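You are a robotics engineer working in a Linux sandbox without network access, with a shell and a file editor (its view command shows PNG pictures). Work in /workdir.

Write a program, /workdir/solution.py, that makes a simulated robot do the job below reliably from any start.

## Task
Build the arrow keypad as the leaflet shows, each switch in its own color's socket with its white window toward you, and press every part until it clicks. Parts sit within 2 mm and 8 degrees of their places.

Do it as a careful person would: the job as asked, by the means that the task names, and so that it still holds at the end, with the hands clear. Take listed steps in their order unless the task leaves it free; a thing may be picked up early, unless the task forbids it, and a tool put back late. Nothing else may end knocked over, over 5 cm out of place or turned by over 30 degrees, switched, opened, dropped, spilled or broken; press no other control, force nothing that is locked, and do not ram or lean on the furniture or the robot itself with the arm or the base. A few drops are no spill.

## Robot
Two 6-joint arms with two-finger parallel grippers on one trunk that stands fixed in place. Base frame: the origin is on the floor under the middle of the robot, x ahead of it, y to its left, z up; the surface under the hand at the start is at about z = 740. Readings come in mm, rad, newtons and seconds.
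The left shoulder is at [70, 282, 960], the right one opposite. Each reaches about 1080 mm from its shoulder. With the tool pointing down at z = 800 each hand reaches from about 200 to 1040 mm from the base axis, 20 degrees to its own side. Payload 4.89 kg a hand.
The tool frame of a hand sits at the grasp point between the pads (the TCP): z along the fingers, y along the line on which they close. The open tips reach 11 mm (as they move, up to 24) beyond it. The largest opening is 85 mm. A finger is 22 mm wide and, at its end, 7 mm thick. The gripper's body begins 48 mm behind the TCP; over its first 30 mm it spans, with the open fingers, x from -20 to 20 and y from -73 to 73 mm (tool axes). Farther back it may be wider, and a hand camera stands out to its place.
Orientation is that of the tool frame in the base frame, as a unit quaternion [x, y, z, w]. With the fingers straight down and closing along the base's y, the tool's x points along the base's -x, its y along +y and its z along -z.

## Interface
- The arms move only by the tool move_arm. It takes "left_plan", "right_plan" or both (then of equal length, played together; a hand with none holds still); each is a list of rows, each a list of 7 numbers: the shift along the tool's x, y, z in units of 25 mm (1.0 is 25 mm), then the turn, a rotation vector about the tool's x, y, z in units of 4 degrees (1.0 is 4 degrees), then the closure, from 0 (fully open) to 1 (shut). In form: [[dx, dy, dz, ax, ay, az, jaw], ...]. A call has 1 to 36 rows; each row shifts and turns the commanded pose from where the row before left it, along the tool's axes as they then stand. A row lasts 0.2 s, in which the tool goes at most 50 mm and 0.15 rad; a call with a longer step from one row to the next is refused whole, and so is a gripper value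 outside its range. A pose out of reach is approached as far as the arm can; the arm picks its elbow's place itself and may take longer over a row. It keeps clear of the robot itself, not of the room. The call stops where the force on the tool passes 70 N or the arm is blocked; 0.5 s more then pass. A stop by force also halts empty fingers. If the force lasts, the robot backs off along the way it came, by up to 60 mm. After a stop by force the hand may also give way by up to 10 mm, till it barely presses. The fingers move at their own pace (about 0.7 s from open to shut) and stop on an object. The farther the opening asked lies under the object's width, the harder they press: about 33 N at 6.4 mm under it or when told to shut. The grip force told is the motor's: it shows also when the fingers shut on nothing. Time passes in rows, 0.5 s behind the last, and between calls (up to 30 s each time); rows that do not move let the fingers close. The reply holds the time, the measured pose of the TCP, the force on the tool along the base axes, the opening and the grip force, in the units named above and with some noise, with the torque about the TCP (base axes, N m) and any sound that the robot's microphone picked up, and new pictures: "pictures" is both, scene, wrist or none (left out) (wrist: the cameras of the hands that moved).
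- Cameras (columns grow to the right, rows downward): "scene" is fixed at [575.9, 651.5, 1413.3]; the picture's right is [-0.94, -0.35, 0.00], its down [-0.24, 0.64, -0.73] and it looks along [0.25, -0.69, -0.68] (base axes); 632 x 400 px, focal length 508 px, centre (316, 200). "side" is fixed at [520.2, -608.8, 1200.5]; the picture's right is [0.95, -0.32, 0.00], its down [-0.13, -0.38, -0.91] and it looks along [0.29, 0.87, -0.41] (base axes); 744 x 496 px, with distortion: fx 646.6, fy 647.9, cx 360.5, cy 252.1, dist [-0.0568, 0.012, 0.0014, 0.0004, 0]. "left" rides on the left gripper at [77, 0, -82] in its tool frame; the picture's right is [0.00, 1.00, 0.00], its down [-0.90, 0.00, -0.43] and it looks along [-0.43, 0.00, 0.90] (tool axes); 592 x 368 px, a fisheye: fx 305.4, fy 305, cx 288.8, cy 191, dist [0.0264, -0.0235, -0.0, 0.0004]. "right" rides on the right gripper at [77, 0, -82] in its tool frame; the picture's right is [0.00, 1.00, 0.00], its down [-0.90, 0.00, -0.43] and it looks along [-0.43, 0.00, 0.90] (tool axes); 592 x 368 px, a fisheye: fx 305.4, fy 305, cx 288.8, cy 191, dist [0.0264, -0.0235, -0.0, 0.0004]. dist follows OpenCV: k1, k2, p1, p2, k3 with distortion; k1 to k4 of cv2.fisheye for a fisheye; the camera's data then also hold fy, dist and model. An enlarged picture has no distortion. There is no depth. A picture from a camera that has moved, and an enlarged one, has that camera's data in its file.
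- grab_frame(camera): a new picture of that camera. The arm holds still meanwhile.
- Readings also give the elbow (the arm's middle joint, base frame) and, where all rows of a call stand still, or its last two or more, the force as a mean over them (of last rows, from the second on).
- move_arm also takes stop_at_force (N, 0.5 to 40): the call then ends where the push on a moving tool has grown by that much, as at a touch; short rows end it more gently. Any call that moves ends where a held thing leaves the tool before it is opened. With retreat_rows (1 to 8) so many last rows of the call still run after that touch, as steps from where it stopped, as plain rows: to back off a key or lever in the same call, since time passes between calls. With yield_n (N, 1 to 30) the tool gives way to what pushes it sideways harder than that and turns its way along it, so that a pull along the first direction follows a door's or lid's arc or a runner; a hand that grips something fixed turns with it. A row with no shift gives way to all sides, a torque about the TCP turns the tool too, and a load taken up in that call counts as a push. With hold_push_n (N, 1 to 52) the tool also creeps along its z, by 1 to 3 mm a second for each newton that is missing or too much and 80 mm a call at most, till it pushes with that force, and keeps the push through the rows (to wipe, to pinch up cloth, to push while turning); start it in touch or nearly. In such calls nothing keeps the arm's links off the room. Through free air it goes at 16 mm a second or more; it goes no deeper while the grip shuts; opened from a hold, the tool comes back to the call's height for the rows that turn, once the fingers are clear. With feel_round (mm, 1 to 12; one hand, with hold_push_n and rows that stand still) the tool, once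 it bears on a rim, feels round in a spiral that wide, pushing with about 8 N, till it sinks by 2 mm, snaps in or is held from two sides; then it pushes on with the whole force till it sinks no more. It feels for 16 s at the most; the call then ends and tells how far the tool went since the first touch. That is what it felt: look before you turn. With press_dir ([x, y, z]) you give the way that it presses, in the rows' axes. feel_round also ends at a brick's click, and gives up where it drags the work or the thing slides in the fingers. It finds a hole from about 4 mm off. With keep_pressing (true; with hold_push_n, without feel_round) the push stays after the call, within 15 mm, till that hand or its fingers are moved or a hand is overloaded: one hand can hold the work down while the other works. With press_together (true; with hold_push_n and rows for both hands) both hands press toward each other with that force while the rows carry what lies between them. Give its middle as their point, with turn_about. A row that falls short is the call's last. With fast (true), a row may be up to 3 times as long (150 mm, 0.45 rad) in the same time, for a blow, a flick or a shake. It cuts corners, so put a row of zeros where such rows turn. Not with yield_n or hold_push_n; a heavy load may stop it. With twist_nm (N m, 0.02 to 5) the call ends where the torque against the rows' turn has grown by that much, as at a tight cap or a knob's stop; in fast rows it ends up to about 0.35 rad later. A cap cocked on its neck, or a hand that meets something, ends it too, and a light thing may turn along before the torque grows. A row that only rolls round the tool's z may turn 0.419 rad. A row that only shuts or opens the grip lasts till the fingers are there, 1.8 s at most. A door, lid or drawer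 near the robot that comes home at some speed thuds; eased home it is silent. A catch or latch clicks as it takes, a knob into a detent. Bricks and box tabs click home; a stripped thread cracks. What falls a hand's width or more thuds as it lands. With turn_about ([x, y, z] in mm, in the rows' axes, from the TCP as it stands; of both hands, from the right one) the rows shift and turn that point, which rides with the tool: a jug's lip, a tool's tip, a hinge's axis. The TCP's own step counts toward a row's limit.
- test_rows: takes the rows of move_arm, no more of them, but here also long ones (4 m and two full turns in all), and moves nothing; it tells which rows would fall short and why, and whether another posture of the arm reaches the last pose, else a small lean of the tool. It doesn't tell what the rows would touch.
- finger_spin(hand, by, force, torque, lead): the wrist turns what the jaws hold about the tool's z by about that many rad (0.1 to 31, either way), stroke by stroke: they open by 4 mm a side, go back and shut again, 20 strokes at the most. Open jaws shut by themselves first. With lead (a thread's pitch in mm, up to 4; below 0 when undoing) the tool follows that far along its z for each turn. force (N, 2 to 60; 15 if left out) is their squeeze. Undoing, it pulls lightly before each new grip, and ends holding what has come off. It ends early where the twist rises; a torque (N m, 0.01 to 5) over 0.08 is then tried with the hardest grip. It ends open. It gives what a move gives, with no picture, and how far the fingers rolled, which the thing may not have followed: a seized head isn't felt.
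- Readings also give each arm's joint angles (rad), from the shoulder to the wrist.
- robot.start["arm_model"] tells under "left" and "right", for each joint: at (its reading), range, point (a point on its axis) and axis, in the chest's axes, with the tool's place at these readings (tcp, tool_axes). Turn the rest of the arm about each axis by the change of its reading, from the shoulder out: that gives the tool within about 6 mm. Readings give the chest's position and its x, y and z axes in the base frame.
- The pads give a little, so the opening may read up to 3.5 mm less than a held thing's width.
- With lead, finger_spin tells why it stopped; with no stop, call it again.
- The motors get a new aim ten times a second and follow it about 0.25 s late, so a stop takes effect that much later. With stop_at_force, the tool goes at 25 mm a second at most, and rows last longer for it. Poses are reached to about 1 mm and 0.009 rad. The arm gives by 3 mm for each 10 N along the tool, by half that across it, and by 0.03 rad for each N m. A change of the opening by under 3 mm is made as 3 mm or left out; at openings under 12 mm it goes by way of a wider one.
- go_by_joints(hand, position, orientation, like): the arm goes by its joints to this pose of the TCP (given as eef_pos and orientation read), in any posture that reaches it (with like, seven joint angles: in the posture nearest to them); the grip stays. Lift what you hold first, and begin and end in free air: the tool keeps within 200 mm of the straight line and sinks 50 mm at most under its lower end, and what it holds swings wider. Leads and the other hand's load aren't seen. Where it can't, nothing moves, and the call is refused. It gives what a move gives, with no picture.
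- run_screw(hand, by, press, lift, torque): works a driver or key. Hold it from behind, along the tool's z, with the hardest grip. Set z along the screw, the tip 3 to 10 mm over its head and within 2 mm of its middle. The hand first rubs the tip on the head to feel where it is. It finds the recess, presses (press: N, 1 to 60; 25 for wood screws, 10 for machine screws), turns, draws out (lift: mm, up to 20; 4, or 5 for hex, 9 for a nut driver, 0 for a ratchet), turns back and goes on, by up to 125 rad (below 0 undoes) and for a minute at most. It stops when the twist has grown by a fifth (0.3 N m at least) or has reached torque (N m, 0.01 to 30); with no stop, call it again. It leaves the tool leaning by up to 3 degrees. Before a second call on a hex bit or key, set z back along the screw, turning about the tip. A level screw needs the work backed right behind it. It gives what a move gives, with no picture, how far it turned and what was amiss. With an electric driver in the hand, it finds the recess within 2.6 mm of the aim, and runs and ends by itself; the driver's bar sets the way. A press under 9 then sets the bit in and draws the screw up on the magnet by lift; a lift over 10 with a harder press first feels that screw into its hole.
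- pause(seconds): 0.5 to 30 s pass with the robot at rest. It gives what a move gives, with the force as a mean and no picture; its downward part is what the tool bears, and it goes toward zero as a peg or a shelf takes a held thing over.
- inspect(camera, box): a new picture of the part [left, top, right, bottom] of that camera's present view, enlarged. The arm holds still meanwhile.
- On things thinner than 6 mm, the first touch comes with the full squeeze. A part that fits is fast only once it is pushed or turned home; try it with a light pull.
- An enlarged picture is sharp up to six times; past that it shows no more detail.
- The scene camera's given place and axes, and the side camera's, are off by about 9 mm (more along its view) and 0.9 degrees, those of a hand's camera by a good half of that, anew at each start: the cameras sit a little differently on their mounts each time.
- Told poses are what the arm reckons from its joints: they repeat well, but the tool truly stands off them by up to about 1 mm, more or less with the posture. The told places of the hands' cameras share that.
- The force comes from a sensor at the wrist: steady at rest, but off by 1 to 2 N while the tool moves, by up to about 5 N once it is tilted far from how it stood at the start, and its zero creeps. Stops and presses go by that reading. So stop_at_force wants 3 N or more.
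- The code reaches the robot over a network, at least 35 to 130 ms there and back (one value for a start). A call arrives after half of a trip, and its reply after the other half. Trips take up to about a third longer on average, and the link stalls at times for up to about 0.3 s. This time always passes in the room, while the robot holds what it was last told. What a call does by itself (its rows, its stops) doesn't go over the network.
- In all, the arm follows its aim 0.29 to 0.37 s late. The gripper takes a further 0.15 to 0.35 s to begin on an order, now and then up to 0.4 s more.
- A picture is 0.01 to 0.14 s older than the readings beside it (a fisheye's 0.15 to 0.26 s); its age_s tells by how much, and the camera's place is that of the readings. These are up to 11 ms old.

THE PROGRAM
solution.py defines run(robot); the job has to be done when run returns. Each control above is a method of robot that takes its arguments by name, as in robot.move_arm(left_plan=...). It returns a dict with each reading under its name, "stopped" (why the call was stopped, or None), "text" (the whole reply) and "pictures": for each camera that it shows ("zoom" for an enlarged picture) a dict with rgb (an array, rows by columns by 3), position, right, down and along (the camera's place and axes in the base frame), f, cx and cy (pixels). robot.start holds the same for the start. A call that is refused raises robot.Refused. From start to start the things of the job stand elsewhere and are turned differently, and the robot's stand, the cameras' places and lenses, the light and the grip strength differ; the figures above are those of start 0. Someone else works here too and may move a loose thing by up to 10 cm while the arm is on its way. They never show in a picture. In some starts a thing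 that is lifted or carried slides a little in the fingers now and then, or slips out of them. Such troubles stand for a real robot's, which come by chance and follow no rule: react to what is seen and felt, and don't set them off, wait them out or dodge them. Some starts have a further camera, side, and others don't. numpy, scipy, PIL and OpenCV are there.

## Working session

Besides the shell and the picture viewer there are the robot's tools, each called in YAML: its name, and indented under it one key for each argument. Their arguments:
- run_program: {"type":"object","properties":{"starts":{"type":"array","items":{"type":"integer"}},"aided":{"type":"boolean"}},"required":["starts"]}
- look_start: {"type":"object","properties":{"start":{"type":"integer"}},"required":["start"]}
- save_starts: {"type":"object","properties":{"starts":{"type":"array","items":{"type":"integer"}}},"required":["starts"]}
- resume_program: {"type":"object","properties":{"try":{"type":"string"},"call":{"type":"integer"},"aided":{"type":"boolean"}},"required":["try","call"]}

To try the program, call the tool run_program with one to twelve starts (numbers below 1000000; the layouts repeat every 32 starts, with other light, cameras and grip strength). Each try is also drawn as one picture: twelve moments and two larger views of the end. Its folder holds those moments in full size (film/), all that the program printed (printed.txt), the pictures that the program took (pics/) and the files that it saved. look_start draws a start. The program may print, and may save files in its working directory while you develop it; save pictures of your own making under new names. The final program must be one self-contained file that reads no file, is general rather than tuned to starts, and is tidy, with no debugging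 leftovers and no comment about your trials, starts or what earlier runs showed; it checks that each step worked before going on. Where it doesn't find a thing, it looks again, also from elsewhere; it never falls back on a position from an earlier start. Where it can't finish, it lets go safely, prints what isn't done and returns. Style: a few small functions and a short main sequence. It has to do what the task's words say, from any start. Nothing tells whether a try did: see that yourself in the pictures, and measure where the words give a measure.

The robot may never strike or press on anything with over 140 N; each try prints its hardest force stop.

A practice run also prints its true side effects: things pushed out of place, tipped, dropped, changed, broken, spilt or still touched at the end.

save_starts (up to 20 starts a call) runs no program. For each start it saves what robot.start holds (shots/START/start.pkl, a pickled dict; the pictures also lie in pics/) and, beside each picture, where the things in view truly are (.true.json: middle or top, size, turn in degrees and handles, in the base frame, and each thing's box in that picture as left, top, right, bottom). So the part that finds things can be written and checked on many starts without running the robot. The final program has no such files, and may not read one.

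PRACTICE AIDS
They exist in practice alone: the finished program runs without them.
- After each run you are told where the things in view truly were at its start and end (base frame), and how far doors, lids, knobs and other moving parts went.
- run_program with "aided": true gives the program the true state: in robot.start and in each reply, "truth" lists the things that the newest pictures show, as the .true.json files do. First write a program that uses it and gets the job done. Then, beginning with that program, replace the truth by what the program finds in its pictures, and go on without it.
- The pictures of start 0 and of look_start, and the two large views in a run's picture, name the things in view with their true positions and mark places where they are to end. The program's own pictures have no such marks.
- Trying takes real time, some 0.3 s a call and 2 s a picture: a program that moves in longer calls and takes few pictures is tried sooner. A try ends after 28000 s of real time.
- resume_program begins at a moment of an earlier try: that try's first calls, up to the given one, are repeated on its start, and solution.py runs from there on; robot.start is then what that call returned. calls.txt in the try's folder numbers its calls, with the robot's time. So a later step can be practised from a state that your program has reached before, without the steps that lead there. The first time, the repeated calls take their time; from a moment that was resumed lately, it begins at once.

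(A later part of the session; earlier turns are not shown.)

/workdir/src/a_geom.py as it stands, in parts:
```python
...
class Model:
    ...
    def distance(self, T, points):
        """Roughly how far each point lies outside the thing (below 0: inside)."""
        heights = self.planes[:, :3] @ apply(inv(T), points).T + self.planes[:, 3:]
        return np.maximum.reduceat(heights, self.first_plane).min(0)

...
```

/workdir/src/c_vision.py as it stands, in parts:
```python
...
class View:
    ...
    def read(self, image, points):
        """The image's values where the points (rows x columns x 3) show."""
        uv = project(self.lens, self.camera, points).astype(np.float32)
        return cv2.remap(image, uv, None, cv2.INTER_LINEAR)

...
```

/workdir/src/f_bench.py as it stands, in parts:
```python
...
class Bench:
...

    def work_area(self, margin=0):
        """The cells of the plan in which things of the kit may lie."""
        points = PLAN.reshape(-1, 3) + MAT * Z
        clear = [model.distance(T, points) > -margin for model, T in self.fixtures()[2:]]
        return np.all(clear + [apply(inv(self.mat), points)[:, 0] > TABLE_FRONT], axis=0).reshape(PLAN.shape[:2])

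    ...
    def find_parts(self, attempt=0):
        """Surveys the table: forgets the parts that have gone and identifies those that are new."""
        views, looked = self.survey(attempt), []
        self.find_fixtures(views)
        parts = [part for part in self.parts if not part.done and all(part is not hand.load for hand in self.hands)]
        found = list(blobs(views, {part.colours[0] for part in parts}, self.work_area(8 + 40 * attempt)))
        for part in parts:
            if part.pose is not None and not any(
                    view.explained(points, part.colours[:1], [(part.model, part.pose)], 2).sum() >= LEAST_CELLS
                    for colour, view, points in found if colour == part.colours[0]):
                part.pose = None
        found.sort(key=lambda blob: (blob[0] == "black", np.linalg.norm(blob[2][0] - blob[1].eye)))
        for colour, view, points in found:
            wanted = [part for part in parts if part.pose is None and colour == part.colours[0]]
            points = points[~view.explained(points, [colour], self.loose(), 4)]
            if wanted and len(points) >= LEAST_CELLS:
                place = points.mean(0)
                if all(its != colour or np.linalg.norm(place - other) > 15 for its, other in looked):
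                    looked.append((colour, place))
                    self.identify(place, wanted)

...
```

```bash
                unload(bench, hand)
                break
        if case.pose is None or not bench.measure_case(bench.busy, case.pose):
            bench.find_case()


def run(robot):
    bench = Bench(robot)
    try:
        bench.find_case(calibrate=True)
        bench.find_parts()
        square_case(bench)
        for part in bench.parts:
            try:
                mount(bench, part)
            except Unfinished as trouble:
                print(f"The {part.name} is not mounted: {trouble}.")
                for hand in bench.hands:
                    unload(bench, hand)
    except (Unfinished, robot.Refused) as trouble:
        print(f"Stopped: {trouble}.")
    for hand in bench.hands:
        bench.park(hand)
    missing = [part.name for part in bench.parts if not part.done]
    print("Not done: " + ", ".join(missing) if missing else "The keypad is built.")
E
python3 - <<'E'
def sub(f,a,b):
    s=open(f).read(); assert a in s,(f,a); open(f,'w').write(s.replace(a,b,1))
f='/workdir/src/e_parts.py'
sub(f,'''        self.needs, self.pose, self.done = None, None, False
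''','''        self.needs, self.pose, self.done, self.tried = None, None, False, []
        self.pressed_in_grip = symmetry == 180

    def take(self, part, pose):
        """Makes a mounted part a piece of this one."""
        self.model = Model(self.model.pieces + [(colour, apply(pose, corners)) for colour, corners in part.model.pieces], 1.5)
        part.done = True
''')
sub('/workdir/src/c_vision.py','''    """The level pose at which the (colour, weight, x, y) probes find most of their colours."""
''','''    """The level pose at which the (colour, weight, x, y) probes find most of their colours."""
    if not views:
        return None, 0.0
''')
E
cat > dev.py <<'E'
import glob as _g
for _f in sorted(_g.glob('/workdir/src/[a-y]_*.py')): exec(compile(open(_f).read(),_f,'exec'))
import sys; sys.path.insert(0,'/workdir')
from tools import overlay,load
from mont import mont
import pickle,glob,time
def ps(T):
    if T is None: return 'None'
    g=gap(np.eye(4),T); return '[%.1f %.1f %.1f|%.1f %.1f %.1f]'%(*g[:3],*np.degrees(g[3:]))
E
cat > trace.py <<'E'
# development only: logs what the program does into log.txt and keeps its views
import sys,time,pickle,traceback,functools,os
_t0=time.time(); _log=open('log.txt','w'); _n=[0]; _depth=[0]; _B=[None]
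def LOG(*a): print('%4d'%(time.time()-_t0),' '*_depth[0]+' '.join(str(x) for x in a),file=_log,flush=True)
def _caller(skip=('play','move','grip','w','_caller','<genexpr>','<listcomp>','best_of','lift_over')):
    f=sys._getframe(2)
    while f.f_code.co_name in skip: f=f.f_back
    return f.f_code.co_name
def _keep(tag,views,items,extra=None):
    _n[0]+=1; name='k%03d_%s'%(_n[0],tag.replace(' ','_'))
    cv2.imwrite(name+'.jpg',mont([cv2.resize(overlay(globals(),v,items),(480,480*v.rgb.shape[0]//v.rgb.shape[1])) for v in views],len(views)))
    D=[]
    for v in views:
        l=dict(v.lens); l['rgb']=cv2.imencode('.png',l['rgb'])[1]
        D.append((l,v.tool,v.camera,[(m.pieces,T) for m,T in v.blockers]))
    pickle.dump((D,[(m.pieces,T) for m,T in items],extra),open(name+'.pkl','wb')); return name[:4]
def _wrap(owner,name,after=None,before=None):
    f=owner[name] if isinstance(owner,dict) else getattr(owner,name)
    def w(*a,**k):
        if before: LOG(name,before(*a,**k)); _depth[0]+=1
        try: r=f(*a,**k)
        finally:
            if before: _depth[0]-=1
        if after:
            s=after(r,*a,**k)
            if s is not None: LOG(name,'->',s)
        return r
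    owner.__setitem__(name,w) if isinstance(owner,dict) else setattr(owner,name,w)
_G=globals()
def _play(r,h,poses,**k):
    c=_caller(); R=h.reply; heard=[l for l in R['text'].split('\n') if 'heard' in l]
    if c in('travel','park') and r and not heard: return None
    if c in('let_go','pick','press','insert','set_down') and r and not heard and not k and not (c=='pick' and h.jaw==1): return None
    b=_B[0]; ex=''
    if h.load and b.case.pose is not None and c=='insert': ex='rel '+ps(inv(b.case.pose@h.load.seat)@h.pose@h.held)
    elif c=='press': ex='tip %s'%apply(inv(b.case.pose),apply(h.pose,(0,0,tip_of(0)))).round(1)
    else: ex='at %s miss %.1f'%(h.pose[:3,3].round(),apart(h.pose,poses[-1])[0])
    return '%s %s %s w%.1f F%s %s %s %s'%(c,h.side[0],list(k.values()),h.opening,np.round(R[h.side+'_wrist_force']).astype(int),ex,('STOP:'+R['stopped'][:28]) if R['stopped'] else '',' '.join(heard)[:60])
_wrap(Hand,'play',_play)
def _ref(r,views,model,T,*a,**k):
    c=_caller()
    if c in('fitted','find_fixtures') or (c=='sight_load' and a[1]!=(1,2)): return None
    d=gap(T,r[0]); return '%s found %.2f d[%.1f %.1f %.1f|%.1f %.1f %.1f] %s'%(c,r[1],*d[:3],*np.degrees(d[3:]),_keep(c,views,[(model,r[0])],T))
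_wrap(_G,'refine',_ref)
def _rec(r,views,parts,place):
    (p,T),s=r; return '%s %.2f at %s tilt %.0f yaw %.0f of %d %s'%(p.name,s,apply(T,p.model.centre).round(),tilt_of(T),yaw_of(T),len(parts),_keep('rec '+p.name,views,[(p.model,T)],(place,[q.name for q in parts])))
_wrap(_G,'recognise',_rec)
_wrap(Bench,'__init__',lambda r,b,robot:_B.__setitem__(0,b))
_wrap(Bench,'survey',lambda r,b,a:'%d views %s'%(len(r),_keep('survey',r,[],(b.mat,b.leaflet,b.case.pose)) if r else ''))
_wrap(Bench,'spot_case',lambda r,b,v:ps(r))
_wrap(Bench,'lift_over',lambda r,b,h,g:None if r else 'FAILED %s %s'%(h.side,ps(g)))
_wrap(Bench,'measure_case',lambda r,b,h,*a:'%s %s %s mount %s'%(r,h.side,ps(b.case.pose),ps(h.mount)))
_wrap(Bench,'find_parts',lambda r,b,*a:'mat %s leaflet %s missing %s'%(ps(b.mat),ps(inv(b.mat)@b.leaflet),[p.name for p in b.parts if p.pose is None and not p.done]),lambda b,*a:a)
_wrap(Bench,'locate',None,lambda b,p:p.name)
_wrap(_G,'mount',None,lambda b,p:'==== '+p.name)
_wrap(_G,'pick',lambda r,*a:None if r else 'FAILED',lambda b,p,h,g,w,s:'%s %s w%.0f slack %d lean %.0f roll %.0f'%(p.name,h.side,w,s,angle((p.pose@g)[:3,2],-Z),h.roll(p.pose@g)))
_wrap(_G,'insert',lambda r,*a:None if r else 'FAILED')
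_wrap(_G,'set_down',lambda r,*a:None if r else 'FAILED',lambda b,h,pl,w:'%s tilt %.0f lean %.0f'%(pl[:3,3].round(),tilt_of(pl),angle((pl@inv(h.held))[:3,2],-Z)))
_wrap(_G,'turning_grip',lambda r,*a:'none' if r is None else 'ok')
_wrap(_G,'still_holds',lambda r,h,w:None if r else 'LOST w%.1f'%h.opening)
_held=[None]
_wrap(_G,'height_in_socket',lambda r,b,p:None if r is None else '%.2f'%r)
def _sl(f):
    def w(h,v):
        a=h.held; r=f(h,v); d=ps(inv(shift(z=18))@h.held@inv(a)@shift(z=18))
        if max(apart(a,h.held))>1.5 or not r: LOG('held change',d,r)
        return r
    return w
sight_load=_sl(sight_load)
_run=run
def run(robot):
    try: _run(robot)
    except Exception: LOG(traceback.format_exc()); print(traceback.format_exc()[-600:])
    LOG('END sim time',_B[0].hands[0].reply['time'])
E
cat > solution.py <<'E'
exec(open('/workdir/dev.py').read())
exec(open('/workdir/trace.py').read())
E
cat > m_s.py <<'E'
exec(open('dev.py').read())
class R: pass
for s in (1,3,8,12,20,22):
    D=load(f'runs/013_start{s}/survey.pkl'); r=R(); r.start=load(f'shots/{s}/start.pkl'); b=Bench(r); t0=time.time()
    V=[View(p,tool,np.eye(4),[(FINGER,tool@turn(Z,a)@shift(0,42.6,tip_of(85.2))) for a in (0,180)]) for p,tool,side,tr in D]
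    TR={(t['name'],tuple(t['centre'])):t for d in D for t in d[3]}
    b.find_fixtures(V[::2]); print(s,ps(b.mat),'leaflet',ps(inv(b.mat)@b.leaflet))
    b.find_fixtures(V); c=[t for t in TR.values() if 'case' in t['name']][0]
    _m=match
    def match(*a):
        r=_m(*a); print('   score %.2f'%r[1]); return r
    C=b.spot_case(V); match=_m
    print(s,ps(b.mat),'leaflet',ps(inv(b.mat)@b.leaflet),'case',(C[:2,3]-c['centre'][:2]).round(),round((yaw_of(C)-c['yaw']+180)%360-180),'%.1f'%(time.time()-t0))
    B=[(p.mean(0),c) for c,v,p in blobs(V,['red','green','blue','yellow','purple','black'],b.work_area(8)) if (~v.explained(p,[c],[(b.case.model,C)],6)).sum()>8]; used=set()
    for t in TR.values():
        if any(w in t['name'] for w in ('key sw','keycap','knob','module')):
            near=[i for i,(p,c) in enumerate(B) if np.linalg.norm(p[:2]-t['centre'][:2])<(32 if 'module' in t['name'] else 24)]; used|=set(near)
            if len(near)<2: print('   ',t['name'],[(B[i][1],(B[i][0]-t['centre'])[:2].round().tolist()) for i in near])
    print('   extra',[(c,apply(inv(b.mat),p)[:2].round().tolist()) for i,(p,c) in enumerate(B) if i not in used],'%.1f'%(time.time()-t0))
E
export OMP_NUM_THREADS=1 OPENBLAS_NUM_THREADS=1; python3 m_s.py
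```

```text
1 [796.0 -15.8 750.0|0.0 -0.0 1.0] leaflet [178.0 -1.3 -10.0|-0.0 0.0 3.0]
   score 0.76
1 [802.1 -17.0 750.0|-0.0 0.0 -0.2] leaflet [177.9 1.5 -10.0|0.0 -0.0 2.2] case [-3.  8.] 0 6.4
   extra [('red', [-31.0, -432.0]), ('red', [104.0, 115.0]), ('green', [-61.0, -428.0]), ('green', [-57.0, -371.0]), ('green', [-18.0, -381.0]), ('green', [25.0, -479.0]), ('green', [159.0, 258.0]), ('blue', [16.0, 325.0]), ('blue', [17.0, 387.0]), ('blue', [14.0, -488.0]), ('yellow', [-47.0, -434.0]), ('yellow', [35.0, -466.0]), ('yellow', [59.0, -324.0]), ('yellow', [105.0, 308.0]), ('purple', [-26.0, -318.0]), ('black', [-135.0, 387.0]), ('black', [-61.0, -68.0]), ('black', [-35.0, -281.0]), ('black', [-10.0, -263.0]), ('black', [8.0, -120.0]), ('black', [13.0, -211.0]), ('black', [28.0, 12.0]), ('black', [128.0, 405.0]), ('black', [163.0, -456.0]), ('black', [190.0, -560.0]), ('black', [209.0, 497.0]), ('red', [30.0, 581.0]), ('green', [30.0, 453.0]), ('green', [31.0, 516.0]), ('green', [71.0, -297.0]), ('green', [75.0, -323.0]), ('green', [172.0, 289.0]), ('blue', [30.0, 327.0]), ('blue', [31.0, 389.0]), ('blue', [102.0, -130.0]), ('yellow', [26.0, -252.0]), ('yellow', [34.0, -296.0]), ('black', [59.0, -290.0]), ('black', [159.0, 53.0]), ('black', [189.0, -248.0]), ('black', [194.0, 289.0]), ('black', [208.0, 371.0]), ('red', [18.0, -282.0]), ('red', [30.0, 578.0]), ('green', [-11.0, -488.0]), ('green', [-34.0, -515.0]), ('green', [29.0, 446.0]), ('green', [28.0, 508.0]), ('green', [129.0, -284.0]), ('blue', [-28.0, -283.0]), ('blue', [-7.0, -521.0]), ('blue', [27.0, 320.0]), ('blue', [29.0, 382.0]), ('yellow', [97.0, -280.0]), ('purple', [-1.0, -308.0]), ('purple', [0.0, -3.0]), ('black', [13.0, -554.0]), ('red', [-33.0, -428.0]), ('red', [-22.0, -278.0]), ('red', [35.0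, -430.0]), ('green', [-1.0, -432.0]), ('green', [25.0, -383.0]), ('green', [86.0, -262.0]), ('green', [88.0, -311.0]), ('blue', [-60.0, -315.0]), ('blue', [-60.0, -270.0]), ('blue', [-31.0, -530.0]), ('blue', [34.0, -522.0]), ('blue', [37.0, 322.0]), ('blue', [37.0, 385.0]), ('yellow', [-34.0, -461.0]), ('yellow', [32.0, -456.0]), ('yellow', [48.0, -277.0]), ('black', [-264.0, 310.0]), ('black', [-51.0, -555.0]), ('black', [-32.0, -395.0]), ('black', [-0.0, -550.0]), ('black', [-7.0, -420.0]), ('black', [-3.0, -509.0]), ('black', [-4.0, -449.0]), ('black', [-2.0, -479.0]), ('black', [71.0, -278.0]), ('black', [190.0, -465.0]), ('black', [187.0, -333.0]), ('black', [201.0, -561.0]), ('black', [209.0, 349.0]), ('black', [202.0, -506.0]), ('black', [248.0, 431.0]), ('black', [292.0, 496.0])] 7.5
3 [607.8 -223.0 750.0|0.0 -0.0 -0.0] leaflet [150.2 1.0 -10.0|-0.0 0.0 0.0]
   score 0.41
3 [607.7 -222.7 750.0|0.0 -0.0 -0.4] leaflet [146.3 -2.3 -10.0|-0.0 0.0 0.4] case [ 2. -4.] -1 6.3
    yellow key switch [('yellow', [5.0, -1.0])]
    knurled knob [('black', [8.0, -9.0])]
   extra [('red', [24.0, 592.0]), ('red', [23.0, 655.0]), ('green', [-25.0, 462.0]), ('green', [23.0, 526.0]), ('green', [26.0, 463.0]), ('blue', [26.0, 398.0]), ('blue', [28.0, 334.0]), ('blue', [123.0, 811.0]), ('yellow', [-98.0, 716.0]), ('yellow', [-101.0, 775.0]), ('yellow', [-60.0, 715.0]), ('yellow', [-36.0, 778.0]), ('yellow', [-40.0, 715.0]), ('yellow', [20.0, 719.0]), ('yellow', [19.0, 782.0]), ('black', [68.0, 602.0]), ('black', [115.0, 807.0]), ('black', [170.0, 310.0]), ('black', [215.0, 264.0]), ('black', [378.0, -251.0]), ('red', [25.0, 653.0]), ('red', [27.0, 590.0]), ('red', [374.0, -186.0]), ('green', [31.0, 525.0]), ('green', [33.0, 461.0]), ('green', [121.0, 266.0]), ('green', [162.0, 267.0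]), ('blue', [34.0, 334.0]), ('blue', [35.0, 396.0]), ('yellow', [-23.0, 776.0]), ('yellow', [22.0, 716.0]), ('yellow', [25.0, 779.0]), ('purple', [383.0, -195.0]), ('black', [170.0, 263.0]), ('black', [221.0, 546.0]), ('black', [350.0, 605.0]), ('black', [470.0, 750.0]), ('red', [-21.0, -272.0]), ('red', [-7.0, -353.0]), ('red', [-8.0, -301.0]), ('red', [38.0, 584.0]), ('red', [38.0, 647.0]), ('green', [-19.0, -376.0]), ('green', [37.0, 455.0]), ('green', [37.0, 517.0]), ('green', [105.0, -351.0]), ('green', [105.0, -295.0]), ('green', [170.0, 344.0]), ('blue', [37.0, 327.0]), ('blue', [37.0, 389.0]), ('yellow', [62.0, -297.0]), ('yellow', [67.0, -349.0]), ('purple', [-15.0, -336.0]), ('black', [-26.0, -368.0]), ('black', [14.0, -366.0]), ('black', [9.0, -304.0]), ('black', [88.0, -310.0]), ('black', [141.0, 341.0]), ('black', [183.0, 363.0]), ('black', [336.0, 718.0]), ('black', [374.0, 157.0]), ('black', [400.0, 330.0]), ('black', [416.0, 338.0]), ('red', [362.0, -283.0]), ('red', [363.0, -104.0]), ('red', [394.0, -304.0]), ('red', [383.0, 133.0]), ('red', [402.0, -116.0]), ('red', [399.0, 78.0]), ('green', [-40.0, -376.0]), ('green', [5.0, -375.0]), ('green', [41.0, 457.0]), ('green', [42.0, 519.0]), ('green', [162.0, 318.0]), ('green', [354.0, -304.0]), ('green', [361.0, -130.0]), ('blue', [41.0, 329.0]), ('blue', [41.0, 392.0]), ('blue', [358.0, -266.0]), ('blue', [372.0, -94.0]), ('blue', [406.0, 65.0]), ('yellow', [369.0, -247.0]), ('yellow', [376.0, -66.0]), ('purple', [353.0, -273.0]), ('purple', [401.0, 136.0]), ('black', [-70.0, 520.0]), ('black', [-40.0, -366.0]), ('black', [-5.0, -355.0]), ('black', [25.0, -359.0]), ('black', [173.0, 370.0]), ('black', [155.0, 559.0]), ('black', [180.0, 321.0]), ('black', [420.0, 81.0])] 7.3
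8 [870.9 26.3 750.0|-0.0 0.0 -1.1] leaflet [151.1 -1.5 -10.0|0.0 -0.0 -4.9]
   score 0.61
8 [857.1 29.3 750.0|0.0 -0.0 -1.2] leaflet [184.9 2.6 -10.0|-0.0 0.0 1.2] case [ 9. -5.] -1 5.9
   extra [('red', [18.0, -496.0]), ('red', [-6.0, 270.0]), ('red', [46.0, -395.0]), ('red', [83.0, -490.0]), ('green', [-23.0, -461.0]), ('green', [7.0, -428.0]), ('green', [83.0, -552.0]), ('blue', [-2.0, -558.0]), ('blue', [44.0, 119.0]), ('blue', [50.0, 332.0]), ('blue', [86.0, -589.0]), ('blue', [53.0, 398.0]), ('yellow', [-82.0, 147.0]), ('yellow', [92.0, -532.0]), ('yellow', [150.0, -95.0]), ('purple', [29.0, -378.0]), ('black', [-82.0, -228.0]), ('black', [-36.0, -336.0]), ('black', [-19.0, -336.0]), ('black', [33.0, 23.0]), ('black', [67.0, 60.0]), ('black', [111.0, 61.0]), ('black', [156.0, 445.0]), ('red', [-12.0, -351.0]), ('green', [38.0, 469.0]), ('green', [37.0, 535.0]), ('blue', [-50.0, -342.0]), ('blue', [-57.0, -310.0]), ('blue', [39.0, 335.0]), ('blue', [39.0, 400.0]), ('yellow', [54.0, -316.0]), ('yellow', [64.0, -369.0]), ('black', [4.0, -365.0]), ('black', [9.0, -324.0]), ('black', [39.0, -385.0]), ('black', [81.0, -329.0]), ('black', [225.0, 306.0]), ('black', [232.0, 354.0]), ('red', [-10.0, -420.0]), ('red', [18.0, -279.0]), ('red', [61.0, -425.0]), ('green', [-7.0, -387.0]), ('green', [25.0, -428.0]), ('green', [12.0, 441.0]), ('green', [12.0, 503.0]), ('green', [129.0, -276.0]), ('blue', [-31.0, -281.0]), ('blue', [8.0, 316.0]), ('blue', [14.0, 376.0]), ('blue', [36.0, -391.0]), ('yellow', [69.0, -456.0]), ('yellow', [97.0, -278.0]), ('purple', [1.0, -294.0]), ('purple', [-0.0, -264.0]), ('black', [-169.0, -401.0]), ('black', [-45.0, -549.0]), ('black', [-39.0, -275.0]), ('black', [-21.0, -391.0]), ('black', [18.0, -417.0]), ('black', [70.0, -359.0]), ('red', [-30.0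, -427.0]), ('red', [-19.0, -281.0]), ('red', [37.0, -424.0]), ('green', [3.0, -518.0]), ('green', [4.0, -430.0]), ('green', [88.0, -276.0]), ('green', [206.0, -603.0]), ('blue', [-58.0, -279.0]), ('blue', [-29.0, -518.0]), ('blue', [24.0, 318.0]), ('blue', [40.0, -518.0]), ('blue', [23.0, 381.0]), ('blue', [52.0, 25.0]), ('yellow', [-31.0, -456.0]), ('yellow', [34.0, -452.0]), ('yellow', [51.0, -276.0]), ('black', [-324.0, 264.0]), ('black', [-38.0, -530.0]), ('black', [-31.0, -392.0]), ('black', [6.0, -552.0]), ('black', [-3.0, -418.0]), ('black', [1.0, -506.0]), ('black', [1.0, -477.0]), ('black', [-2.0, -448.0]), ('black', [3.0, -621.0]), ('black', [1.0, -286.0]), ('black', [0.0, -267.0]), ('black', [54.0, -621.0]), ('black', [72.0, -283.0]), ('black', [72.0, -265.0]), ('black', [110.0, -392.0]), ('black', [116.0, 343.0]), ('black', [203.0, 354.0])] 6.9
12 [796.4 38.6 750.0|0.0 -0.0 0.2] leaflet [175.6 0.7 -10.0|-0.0 0.0 -4.2]
   score 0.70
12 [797.0 36.4 750.0|0.0 -0.0 0.4] leaflet [175.0 0.4 -10.0|-0.0 0.0 -3.4] case [-5. -5.] -2 5.8
   extra [('red', [-9.0, -472.0]), ('red', [57.0, -478.0]), ('green', [-33.0, -494.0]), ('green', [-43.0, -443.0]), ('green', [-11.0, -413.0]), ('green', [28.0, 509.0]), ('green', [49.0, -523.0]), ('green', [147.0, 299.0]), ('green', [196.0, 289.0]), ('blue', [38.0, 318.0]), ('blue', [55.0, -563.0]), ('yellow', [59.0, -508.0]), ('purple', [14.0, -322.0]), ('black', [-15.0, -163.0]), ('black', [-48.0, -317.0]), ('black', [-12.0, -312.0]), ('black', [12.0, -294.0]), ('black', [143.0, 393.0]), ('black', [180.0, 328.0]), ('black', [149.0, -480.0]), ('black', [212.0, 442.0]), ('green', [43.0, 449.0]), ('green', [43.0, 513.0]), ('green', [86.0, -330.0]), ('green', [87.0, -373.0]), ('green', [190.0, 283.0]), ('blue', [43.0, 320.0]), ('blue',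 [42.0, 383.0]), ('yellow', [35.0, -283.0]), ('yellow', [44.0, -324.0]), ('yellow', [48.0, -366.0]), ('black', [26.0, -357.0]), ('black', [69.0, -316.0]), ('black', [169.0, 242.0]), ('black', [197.0, 428.0]), ('black', [213.0, 287.0]), ('black', [198.0, 465.0]), ('red', [11.0, -277.0]), ('red', [54.0, -424.0]), ('green', [-47.0, -523.0]), ('green', [-6.0, -383.0]), ('green', [29.0, 452.0]), ('green', [29.0, 516.0]), ('green', [119.0, -276.0]), ('blue', [-33.0, -278.0]), ('blue', [29.0, 322.0]), ('blue', [28.0, 386.0]), ('blue', [30.0, -389.0]), ('yellow', [86.0, -275.0]), ('black', [-87.0, -471.0]), ('black', [-51.0, -275.0]), ('black', [-28.0, -388.0]), ('black', [18.0, -415.0]), ('black', [141.0, 538.0]), ('red', [-39.0, -426.0]), ('red', [-28.0, -272.0]), ('red', [29.0, -426.0]), ('green', [-7.0, -518.0]), ('green', [-6.0, -431.0]), ('green', [79.0, -279.0]), ('blue', [-66.0, -314.0]), ('blue', [-38.0, -520.0]), ('blue', [33.0, 322.0]), ('blue', [29.0, -518.0]), ('yellow', [-40.0, -456.0]), ('yellow', [26.0, -454.0]), ('yellow', [42.0, -277.0]), ('black', [-258.0, 265.0]), ('black', [-55.0, -552.0]), ('black', [-60.0, -509.0]), ('black', [-60.0, -416.0]), ('black', [-59.0, -371.0]), ('black', [-51.0, 6.0]), ('black', [-6.0, -358.0]), ('black', [-37.0, -392.0]), ('black', [-8.0, -547.0]), ('black', [-9.0, -506.0]), ('black', [-10.0, -448.0]), ('black', [-11.0, -419.0]), ('black', [-8.0, -477.0]), ('black', [64.0, -279.0]), ('black', [151.0, -396.0]), ('black', [156.0, -35.0]), ('black', [205.0, 356.0])] 6.7
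20 [859.1 -17.0 750.0|0.0 -0.0 0.4] leaflet [140.9 -1.8 -10.0|-0.0 0.0 -1.4]
   score 0.65
20 [854.3 -17.8 750.0|0.0 0.0 0.4] leaflet [157.6 -1.3 -10.0|-0.0 -0.0 -0.4] case [1. 4.] 0 6.2
   extra [('red', [-3.0, -453.0]), ('red', [20.0, -340.0]), ('red', [64.0, -458.0]), ('green', [-40.0, -419.0]), ('green', [-12.0, -390.0]), ('green', [71.0, -525.0]), ('blue', [-28.0, -500.0]), ('blue', [28.0, 329.0]), ('blue', [28.0, 391.0]), ('yellow', [75.0, -499.0]), ('purple', [6.0, -331.0]), ('black', [156.0, -83.0]), ('black', [169.0, 504.0]), ('red', [-21.0, -280.0]), ('red', [38.0, 581.0]), ('green', [38.0, 454.0]), ('green', [39.0, 516.0]), ('green', [93.0, -330.0]), ('blue', [-55.0, -290.0]), ('blue', [38.0, 327.0]), ('blue', [39.0, 389.0]), ('yellow', [50.0, -292.0]), ('yellow', [60.0, -343.0]), ('black', [76.0, -300.0]), ('black', [132.0, 545.0]), ('black', [131.0, 582.0]), ('black', [147.0, 45.0]), ('black', [173.0, 334.0]), ('black', [215.0, 289.0]), ('black', [237.0, 383.0]), ('red', [33.0, -288.0]), ('red', [42.0, 610.0]), ('green', [12.0, -382.0]), ('green', [41.0, 478.0]), ('green', [41.0, 543.0]), ('green', [144.0, -294.0]), ('blue', [-108.0, -498.0]), ('blue', [-84.0, 183.0]), ('blue', [-89.0, -503.0]), ('blue', [-85.0, -544.0]), ('blue', [-85.0, -527.0]), ('blue', [-73.0, -507.0]), ('blue', [-18.0, -290.0]), ('blue', [-3.0, 5.0]), ('blue', [41.0, 409.0]), ('blue', [46.0, -402.0]), ('yellow', [118.0, -288.0]), ('purple', [20.0, -285.0]), ('purple', [14.0, 4.0]), ('black', [-68.0, 177.0]), ('black', [-30.0, -281.0]), ('red', [-38.0, -442.0]), ('red', [-26.0, -271.0]), ('red', [-26.0, -309.0]), ('red', [-22.0, -323.0]), ('red', [31.0, -442.0]), ('red', [124.0, 246.0]), ('green', [-56.0, -534.0]), ('green', [-5.0, -445.0]), ('green', [19.0, -386.0]), ('green', [88.0, -287.0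]), ('blue', [-103.0, 183.0]), ('blue', [-64.0, -275.0]), ('blue', [-63.0, -323.0]), ('blue', [-39.0, -540.0]), ('blue', [-33.0, 4.0]), ('blue', [34.0, 343.0]), ('blue', [35.0, 409.0]), ('blue', [32.0, -539.0]), ('yellow', [-40.0, -473.0]), ('yellow', [0.0, 200.0]), ('yellow', [28.0, -469.0]), ('yellow', [50.0, -287.0]), ('purple', [-13.0, 6.0]), ('purple', [116.0, 42.0]), ('black', [-316.0, 316.0]), ('black', [-39.0, -404.0]), ('black', [-4.0, -564.0]), ('black', [-10.0, -431.0]), ('black', [-7.0, -524.0]), ('black', [-8.0, -493.0]), ('black', [-9.0, -462.0]), ('black', [-2.0, -294.0]), ('black', [14.0, 96.0]), ('black', [73.0, -288.0]), ('black', [129.0, 56.0]), ('black', [173.0, 285.0]), ('black', [215.0, 424.0]), ('black', [226.0, 373.0])] 7.2
22 [798.2 87.9 750.0|-0.0 0.0 -1.6] leaflet [175.9 -1.1 -10.0|0.0 -0.0 2.6]
   score 0.72
22 [795.5 89.3 750.0|0.0 0.0 -1.8] leaflet [170.5 2.2 -10.0|-0.0 -0.0 3.8] case [-2.  1.] -3 5.9
   extra [('red', [16.0, -475.0]), ('red', [1.0, -298.0]), ('red', [83.0, -473.0]), ('green', [-18.0, -449.0]), ('green', [11.0, -414.0]), ('green', [79.0, -527.0]), ('green', [150.0, 268.0]), ('green', [206.0, 305.0]), ('blue', [13.0, -561.0]), ('blue', [50.0, 314.0]), ('yellow', [13.0, -502.0]), ('yellow', [88.0, -509.0]), ('purple', [18.0, -348.0]), ('black', [-26.0, -323.0]), ('black', [15.0, -221.0]), ('black', [9.0, -311.0]), ('black', [21.0, -383.0]), ('black', [31.0, -291.0]), ('black', [169.0, 350.0]), ('black', [191.0, -547.0]), ('black', [189.0, 248.0]), ('red', [-7.0, -362.0]), ('green', [-17.0, -386.0]), ('green', [2.0, -393.0]), ('green', [36.0, -397.0]), ('green', [34.0, 447.0]), ('green', [32.0, 507.0]), ('green', [102.0, -325.0]), ('green', [105.0, -360.0]), ('green', [195.0, 269.0]), ('green', [159.0, 327.0]), ('blue', [-43.0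, -369.0]), ('blue', [-44.0, -346.0]), ('blue', [33.0, -408.0]), ('blue', [38.0, 318.0]), ('blue', [37.0, 382.0]), ('yellow', [60.0, -305.0]), ('yellow', [66.0, -356.0]), ('black', [-29.0, -365.0]), ('black', [9.0, -365.0]), ('black', [43.0, -366.0]), ('black', [86.0, -310.0]), ('black', [152.0, 342.0]), ('black', [127.0, 503.0]), ('black', [169.0, 250.0]), ('black', [202.0, -485.0]), ('black', [186.0, 251.0]), ('black', [209.0, -503.0]), ('red', [8.0, -433.0]), ('red', [34.0, -283.0]), ('red', [85.0, -435.0]), ('green', [-7.0, -443.0]), ('green', [15.0, -401.0]), ('green', [46.0, -470.0]), ('green', [45.0, -443.0]), ('green', [32.0, 449.0]), ('green', [145.0, -279.0]), ('blue', [-114.0, -4.0]), ('blue', [-67.0, -446.0]), ('blue', [-11.0, -284.0]), ('blue', [36.0, 318.0]), ('blue', [35.0, 382.0]), ('blue', [55.0, -400.0]), ('yellow', [1.0, -454.0]), ('yellow', [89.0, -467.0]), ('yellow', [112.0, -281.0]), ('purple', [15.0, -309.0]), ('purple', [12.0, -257.0]), ('purple', [32.0, -304.0]), ('purple', [29.0, -287.0]), ('black', [-24.0, -282.0]), ('black', [-1.0, -402.0]), ('black', [36.0, -458.0]), ('black', [44.0, -428.0]), ('black', [97.0, -406.0]), ('black', [132.0, 506.0]), ('black', [208.0, -474.0]), ('red', [-20.0, -433.0]), ('red', [-12.0, -283.0]), ('red', [49.0, -432.0]), ('green', [16.0, -529.0]), ('green', [16.0, -441.0]), ('green', [97.0, -280.0]), ('blue', [-71.0, -647.0]), ('blue', [-86.0, -448.0]), ('blue', [-50.0, -300.0]), ('blue', [-23.0, -666.0]), ('blue', [-17.0, -528.0]), ('blue', [32.0, -398.0]), ('blue', [52.0, -526.0]), ('blue', [80.0, -407.0]), ('blue', [128.0, -360.0]), ('yellow', [-19.0, -464.0]), ('yellow', [47.0, -461.0]), ('yellow', [59.0, -280.0]), ('black', [-263.0, 202.0]), ('black', [-91.0, -522.0]), ('black', [-79.0, -290.0]), ('black', [-35.0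, -286.0]), ('black', [-18.0, -401.0]), ('black', [18.0, -567.0]), ('black', [12.0, -517.0]), ('black', [11.0, -487.0]), ('black', [10.0, -458.0]), ('black', [11.0, -428.0]), ('black', [5.0, -284.0]), ('black', [37.0, -280.0]), ('black', [82.0, -281.0]), ('black', [174.0, 266.0]), ('black', [219.0, -657.0]), ('black', [229.0, 433.0]), ('black', [215.0, 370.0])] 6.9
```

```bash
cd /workdir && python3 - <<'E'
def sub(f,a,b):
    s=open(f).read(); assert a in s,(f,a); open(f,'w').write(s.replace(a,b,1))
f='/workdir/src/f_bench.py'
sub(f,'def work_area(self, margin=0):','def work_area(self):')
sub(f,'model.distance(T, points) > -margin for','model.distance(T, points) > 0 for')
sub(f,'self.work_area(8 + 40 * attempt)','self.work_area() | (attempt > 1)')
E
sed -i 's/b.work_area(8)/b.work_area()/' m_s.py; export OMP_NUM_THREADS=1 OPENBLAS_NUM_THREADS=1; python3 m_s.py | grep -v leaflet | cut -c1-330
```

```text
   score 0.76
   extra [('red', [104.0, 115.0]), ('blue', [10.0, 320.0]), ('yellow', [104.0, 307.0]), ('black', [-61.0, -68.0]), ('black', [8.0, -120.0]), ('black', [13.0, -211.0]), ('black', [28.0, 12.0]), ('black', [148.0, -32.0]), ('black', [163.0, -456.0]), ('black', [164.0, 143.0]), ('black', [186.0, -559.0]), ('blue', [102.0, -130.0]), 
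   score 0.41
    yellow key switch [('yellow', [5.0, -1.0])]
    knurled knob [('black', [8.0, -9.0])]
   extra [('blue', [124.0, 814.0]), ('black', [116.0, 812.0]), ('black', [378.0, -251.0]), ('red', [374.0, -186.0]), ('purple', [383.0, -195.0]), ('black', [470.0, 750.0]), ('blue', [34.0, 320.0]), ('black', [397.0, -240.0]), ('black', [374.0, 157.0]), ('black', [416.0, 338.0]), ('red', [362.0, -283.0]), ('red', [363.0, -104.0])
   score 0.61
   extra [('red', [-6.0, 270.0]), ('blue', [44.0, 119.0]), ('yellow', [-82.0, 147.0]), ('yellow', [150.0, -95.0]), ('black', [33.0, 23.0]), ('black', [67.0, 60.0]), ('black', [111.0, 61.0]), ('green', [140.0, -301.0]), ('green', [140.0, -254.0]), ('blue', [6.0, 314.0]), ('black', [-169.0, -401.0]), ('blue', [23.0, 315.0]), ('blu
   score 0.70
   extra [('blue', [37.0, 316.0]), ('black', [-15.0, -163.0]), ('blue', [42.0, 317.0]), ('blue', [27.0, 317.0]), ('black', [-132.0, -393.0]), ('black', [89.0, 350.0]), ('blue', [32.0, 316.0]), ('black', [-258.0, 265.0]), ('black', [-51.0, 6.0]), ('black', [145.0, -394.0]), ('black', [156.0, -35.0])] 7.2
   score 0.65
   extra [('black', [151.0, -82.0]), ('black', [142.0, 45.0]), ('green', [144.0, -294.0]), ('blue', [-84.0, 183.0]), ('blue', [-3.0, 5.0]), ('purple', [14.0, 4.0]), ('black', [-68.0, 177.0]), ('blue', [-103.0, 183.0]), ('blue', [-33.0, 4.0]), ('yellow', [0.0, 200.0]), ('purple', [-13.0, 6.0]), ('purple', [116.0, 42.0]), ('black'
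   score 0.72
   extra [('blue', [50.0, 314.0]), ('black', [6.0, -213.0]), ('black', [186.0, -540.0]), ('blue', [37.0, 316.0]), ('green', [148.0, -280.0]), ('blue', [-114.0, -4.0]), ('blue', [35.0, 314.0]), ('black', [-263.0, 202.0])] 7.1
```

run_program:
  starts: [24]

```text
start 24: the program ran to its end; ended at 11079 s after 3944 calls; force stops 0; side effects: none; picture: runs/014_start24/film.png
truly, at the start (base frame, mm): keypad case middle [755.0, 80.0, 766.0], turned -90.0 degrees; purple controller module middle [839.0, -49.0, 757.0], turned 73.0 degrees; display module middle [656.0, -20.0, 756.0], turned -81.0 degrees; blue key switch middle [773.0, -102.0, 759.0], turned -99.0 degrees; red key switch middle [738.0, 338.0, 749.0], turned -65.0 degrees; yellow key switch middle [727.0, -129.0, 759.0], turned -9.0 degrees; green key switch middle [564.0, 153.0, 749.0], turned -115.0 degrees; blue keycap middle [871.0, 218.0, 756.0], turned 135.0 degrees; red keycap middle [570.0, 333.0, 746.0], turned 11.0 degrees; yellow keycap middle [663.0, 340.0, 746.0], turned -111.0 degrees; green keycap middle [655.0, 188.0, 756.0], turned 169.0 degrees; knurled knob middle [869.0, 64.0, 758.0], turned 176.0 degrees; knurled knob middle [660.0, 53.0, 758.0], turned -47.0 degrees; blue serial card middle [683.0, -192.0, 781.0], turned 180.0 degrees; red processor card middle [715.0, -192.0, 781.0], turned 180.0 degrees; white video card middle [747.0, -192.0, 781.0], turned 180.0 degrees
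truly, at the end (base frame, mm): keypad case middle [755.0, 83.0, 766.0], turned -91.0 degrees; purple controller module middle [527.0, 59.0, 747.0], turned 61.0 degrees; display module middle [611.0, 1.0, 746.0], turned -117.0 degrees; blue key switch middle [725.0, 71.0, 771.0], turned -90.0 degrees; red key switch middle [747.0, 71.0, 771.0], turned -90.0 degrees; yellow key switch middle [725.0, 93.0, 772.0], turned -90.0 degrees; green key switch middle [725.0, 49.0, 771.0], turned -91.0 degrees; blue keycap middle [871.0, 218.0, 756.0], turned 135.0 degrees; red keycap middle [570.0, 333.0, 746.0], turned 11.0 degrees; yellow keycap middle [663.0, 340.0, 746.0], turned -111.0 degrees; green keycap middle [655.0, 188.0, 756.0], turned 169.0 degrees; knurled knob middle [782.0, 18.0, 781.0], turned -157.0 degrees; knurled knob middle [742.0, 19.0, 781.0], turned 168.0 degrees; green audio lead middle [690.0, 570.0, 743.0]
The display is not mounted: it didn't go home.
The controller is not mounted: it didn't go home.
The yellow switch is not mounted: it didn't go home.
The blue keycap is not mounted: it didn't go home.
The red keycap is not mounted: it didn't go home.
The yellow keycap is not mounted: the yellow switch is missing.
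The green keycap is not mounted: it didn't go home.
Not done: display, controller, yellow switch, blue keycap, red keycap, yellow keycap, green keycap
```

```bash
cd /workdir/runs/014_start24 && wc -l log.txt && head -75 log.txt | cut -c1-190; grep -n "====" log.txt; tail -2 log.txt
```

```text
1367 log.txt
  22 survey -> 4 views k001
  25 spot_case -> [754.0 80.0 767.0|-0.0 -0.0 -90.0]
  41 refine -> measure_case found 0.75 d[0.9 -0.5 -4.6|-0.0 0.0 -1.7] k002
  41 measure_case -> True left [754.9 79.5 762.4|-0.0 -0.0 -91.7] mount [-0.7 -3.2 5.0|-0.2 -0.8 1.2]
  60 refine -> measure_case found 0.79 d[0.4 -0.4 6.0|-0.1 0.0 3.4] k003
  60 measure_case -> True right [755.3 79.1 768.4|-0.1 -0.1 -88.3] mount [-0.9 1.8 6.5|0.4 1.1 -1.2]
  60 find_parts ()
  71  survey -> 4 views k004
  81  recognise -> display 0.95 at [657. -20. 749.] tilt 0 yaw -83 of 3 k005
  90  recognise -> yellow keycap 0.70 at [663. 340. 739.] tilt 0 yaw -113 of 2 k006
 108  recognise -> yellow keycap 0.70 at [663. 340. 739.] tilt 0 yaw -113 of 2 k007
 116  recognise -> green keycap 0.98 at [654. 187. 749.] tilt 0 yaw 167 of 2 k008
 124  recognise -> red switch 0.65 at [738. 337. 742.] tilt 0 yaw -67 of 2 k009
 142  recognise -> red switch 0.66 at [738. 337. 742.] tilt 0 yaw -67 of 2 k010
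 155  recognise -> yellow switch 0.99 at [ 727. -130.  758.] tilt 0 yaw -7 of 1 k011
 162  recognise -> blue switch 0.94 at [ 773. -103.  758.] tilt 0 yaw -98 of 2 k012
 172  recognise -> red keycap 0.66 at [570. 332. 739.] tilt 0 yaw 9 of 1 k013
 186  recognise -> red keycap 0.66 at [570. 332. 739.] tilt 0 yaw 9 of 1 k014
 196  recognise -> controller 0.82 at [839. -49. 749.] tilt 0 yaw 71 of 1 k015
 204  recognise -> green switch 0.50 at [564. 153. 742.] tilt 0 yaw -116 of 1 k016
 218  recognise -> green switch 0.59 at [563. 153. 742.] tilt 0 yaw -116 of 1 k017
 227  recognise -> blue keycap 0.34 at [789. 408. 743.] tilt 0 yaw -2 of 1 k018
 235  recognise -> blue keycap 0.97 at [871. 217. 749.] tilt 0 yaw 133 of 1 k019
 241  recognise -> front knob 0.96 at [659.  53. 750.] tilt 0 yaw 6 of 2 k020
 246  recognise -> back knob 0.95 at [868.  64. 750.] tilt 0 yaw 6 of 1 k021
 247 find_parts -> mat [750.1 82.5 750.0|0.0 0.0 0.8] leaflet [161.9 -0.9 -10.0|-0.0 -0.0 1.2] missing ['green switch']
 247 mount ==== display
 247  find_parts ()
 256   survey -> 4 views k022
 268   recognise -> green switch 0.65 at [563. 153. 742.] tilt 0 yaw -116 of 1 k023
 283   recognise -> green switch 0.59 at [564. 153. 742.] tilt 0 yaw -116 of 1 k024
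 290   recognise -> green switch 0.03 at [667. 191. 747.] tilt 0 yaw 0 of 1 k025
 290  find_parts -> mat [749.2 74.9 750.0|-0.0 0.0 -1.7] leaflet [160.9 -2.1 -10.0|0.0 -0.0 1.7] missing ['green switch']
 291  turning_grip -> ok
 291  pick display left w26 slack 18 lean 0 roll 57
 294   refine -> pick found 0.98 d[-0.5 1.1 0.3|0.2 -0.0 0.1] k026
 295   play -> pick l [6] w37.3 F[ 0 -1  0] at [656. -19. 774.] miss 0.3  
 298   play -> pick l [] w25.7 F[ 0 -1  0] at [656. -19. 774.] miss 0.2  
 299   play -> pick l [] w25.7 F[ 0 -1  0] at [657. -19. 799.] miss 0.8  
 299  set_down [592. -24. 748.] tilt 0 lean 0
 303   refine -> sight_load found 0.84 d[0.3 0.4 0.4|-0.1 0.6 -1.6] k027
 303   held change [-0.1 0.6 -0.4|0.4 0.4 1.6] True
 304   play -> set_down l [6] w25.7 F[0 0 0] at [591. -24. 777.] miss 0.5  
 306   play -> set_down l [3] w25.7 F[0 0 0] at [592. -24. 770.] miss 0.4  
 308  locate display
 316   recognise -> display 0.88 at [593. -25. 745.] tilt 180 yaw -28 of 1 k028
 316  find_parts ()
 328   survey -> 4 views k029
 340   recognise -> green switch 0.66 at [563. 153. 742.] tilt 0 yaw -116 of 1 k030
 354   recognise -> green switch 0.58 at [564. 153. 742.] tilt 0 yaw -116 of 1 k031
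 361   recognise -> green switch 0.03 at [666. 190. 747.] tilt 0 yaw 0 of 1 k032
 361  find_parts -> mat [749.2 75.0 750.0|-0.0 0.0 -1.6] leaflet [160.9 -2.4 -10.0|0.0 -0.0 1.6] missing ['green switch']
 362  turning_grip -> ok
 362  pick display right w26 slack 18 lean 48 roll -117
 368   refine -> pick found 0.54 d[0.1 0.1 -0.1|-0.1 -0.0 2.4] k033
 369   play -> pick r [6] w37.5 F[-2  0  2] at [586. -20. 763.] miss 1.7  
 371   play -> pick r [] w25.9 F[-2 -1  5] at [586. -21. 764.] miss 0.6  
 372   play -> pick r [] w25.9 F[ 0 -1 -1] at [586. -20. 787.] miss 2.0  
 372  set_down [594. -23. 762.] tilt 90 lean 42
 378   refine -> sight_load found 0.52 d[-0.2 0.3 -1.4|-0.5 -0.3 0.1] k034
 378   held change [5.4 -0.7 -3.1|-0.6 1.6 -1.7] True
 380   play -> set_down r [6] w25.9 F[ 0 -1  0] at [580. -30. 778.] miss 0.1  
 382   play -> set_down r [3] w25.9 F[ 0 -1  0] at [580. -30. 771.] miss 0.3  
 384  locate display
 392   recognise -> display 0.79 at [574. -36. 745.] tilt 179 yaw 43 of 1 k035
 392  find_parts ()
 405   survey -> 4 views k036
 418   recognise -> green switch 0.67 at [563. 153. 742.] tilt 0 yaw -116 of 1 k037
 433   recognise -> green switch 0.59 at [564. 153. 742.] tilt 0 yaw -116 of 1 k038
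 440   recognise -> green switch 0.03 at [666. 190. 750.] tilt 0 yaw 0 of 1 k039
 440  find_parts -> mat [750.0 82.2 750.0|-0.0 0.0 0.9] leaflet [162.0 -2.6 -10.0|0.0 -0.0 1.1] missing ['green switch']
 440  turning_grip -> ok
 440  pick display left w26 slack 18 lean 48 roll -39
 444   refine -> pick found 0.61 d[-0.7 1.2 -1.7|0.1 -0.1 -2.4] k040
 445   play -> pick l [6] w37.3 F[0 2 3] at [584. -29. 764.] miss 4.9 STOP:stopped in row 5 (left hand) 
27: 247 mount ==== display
280:2102 mount ==== controller
596:4999 mount ==== blue switch
617:5048 mount ==== red switch
673:5305 mount ==== yellow switch
870:5878 mount ==== green switch
973:6250 mount ==== blue keycap
1063:6951 mount ==== red keycap
1170:7982 mount ==== yellow keycap
1171:7982 mount ==== green keycap
1261:8665 mount ==== back knob
1299:8802 mount ==== front knob
9104  height_in_socket -> 0.03
9107 END sim time 11073.3
```

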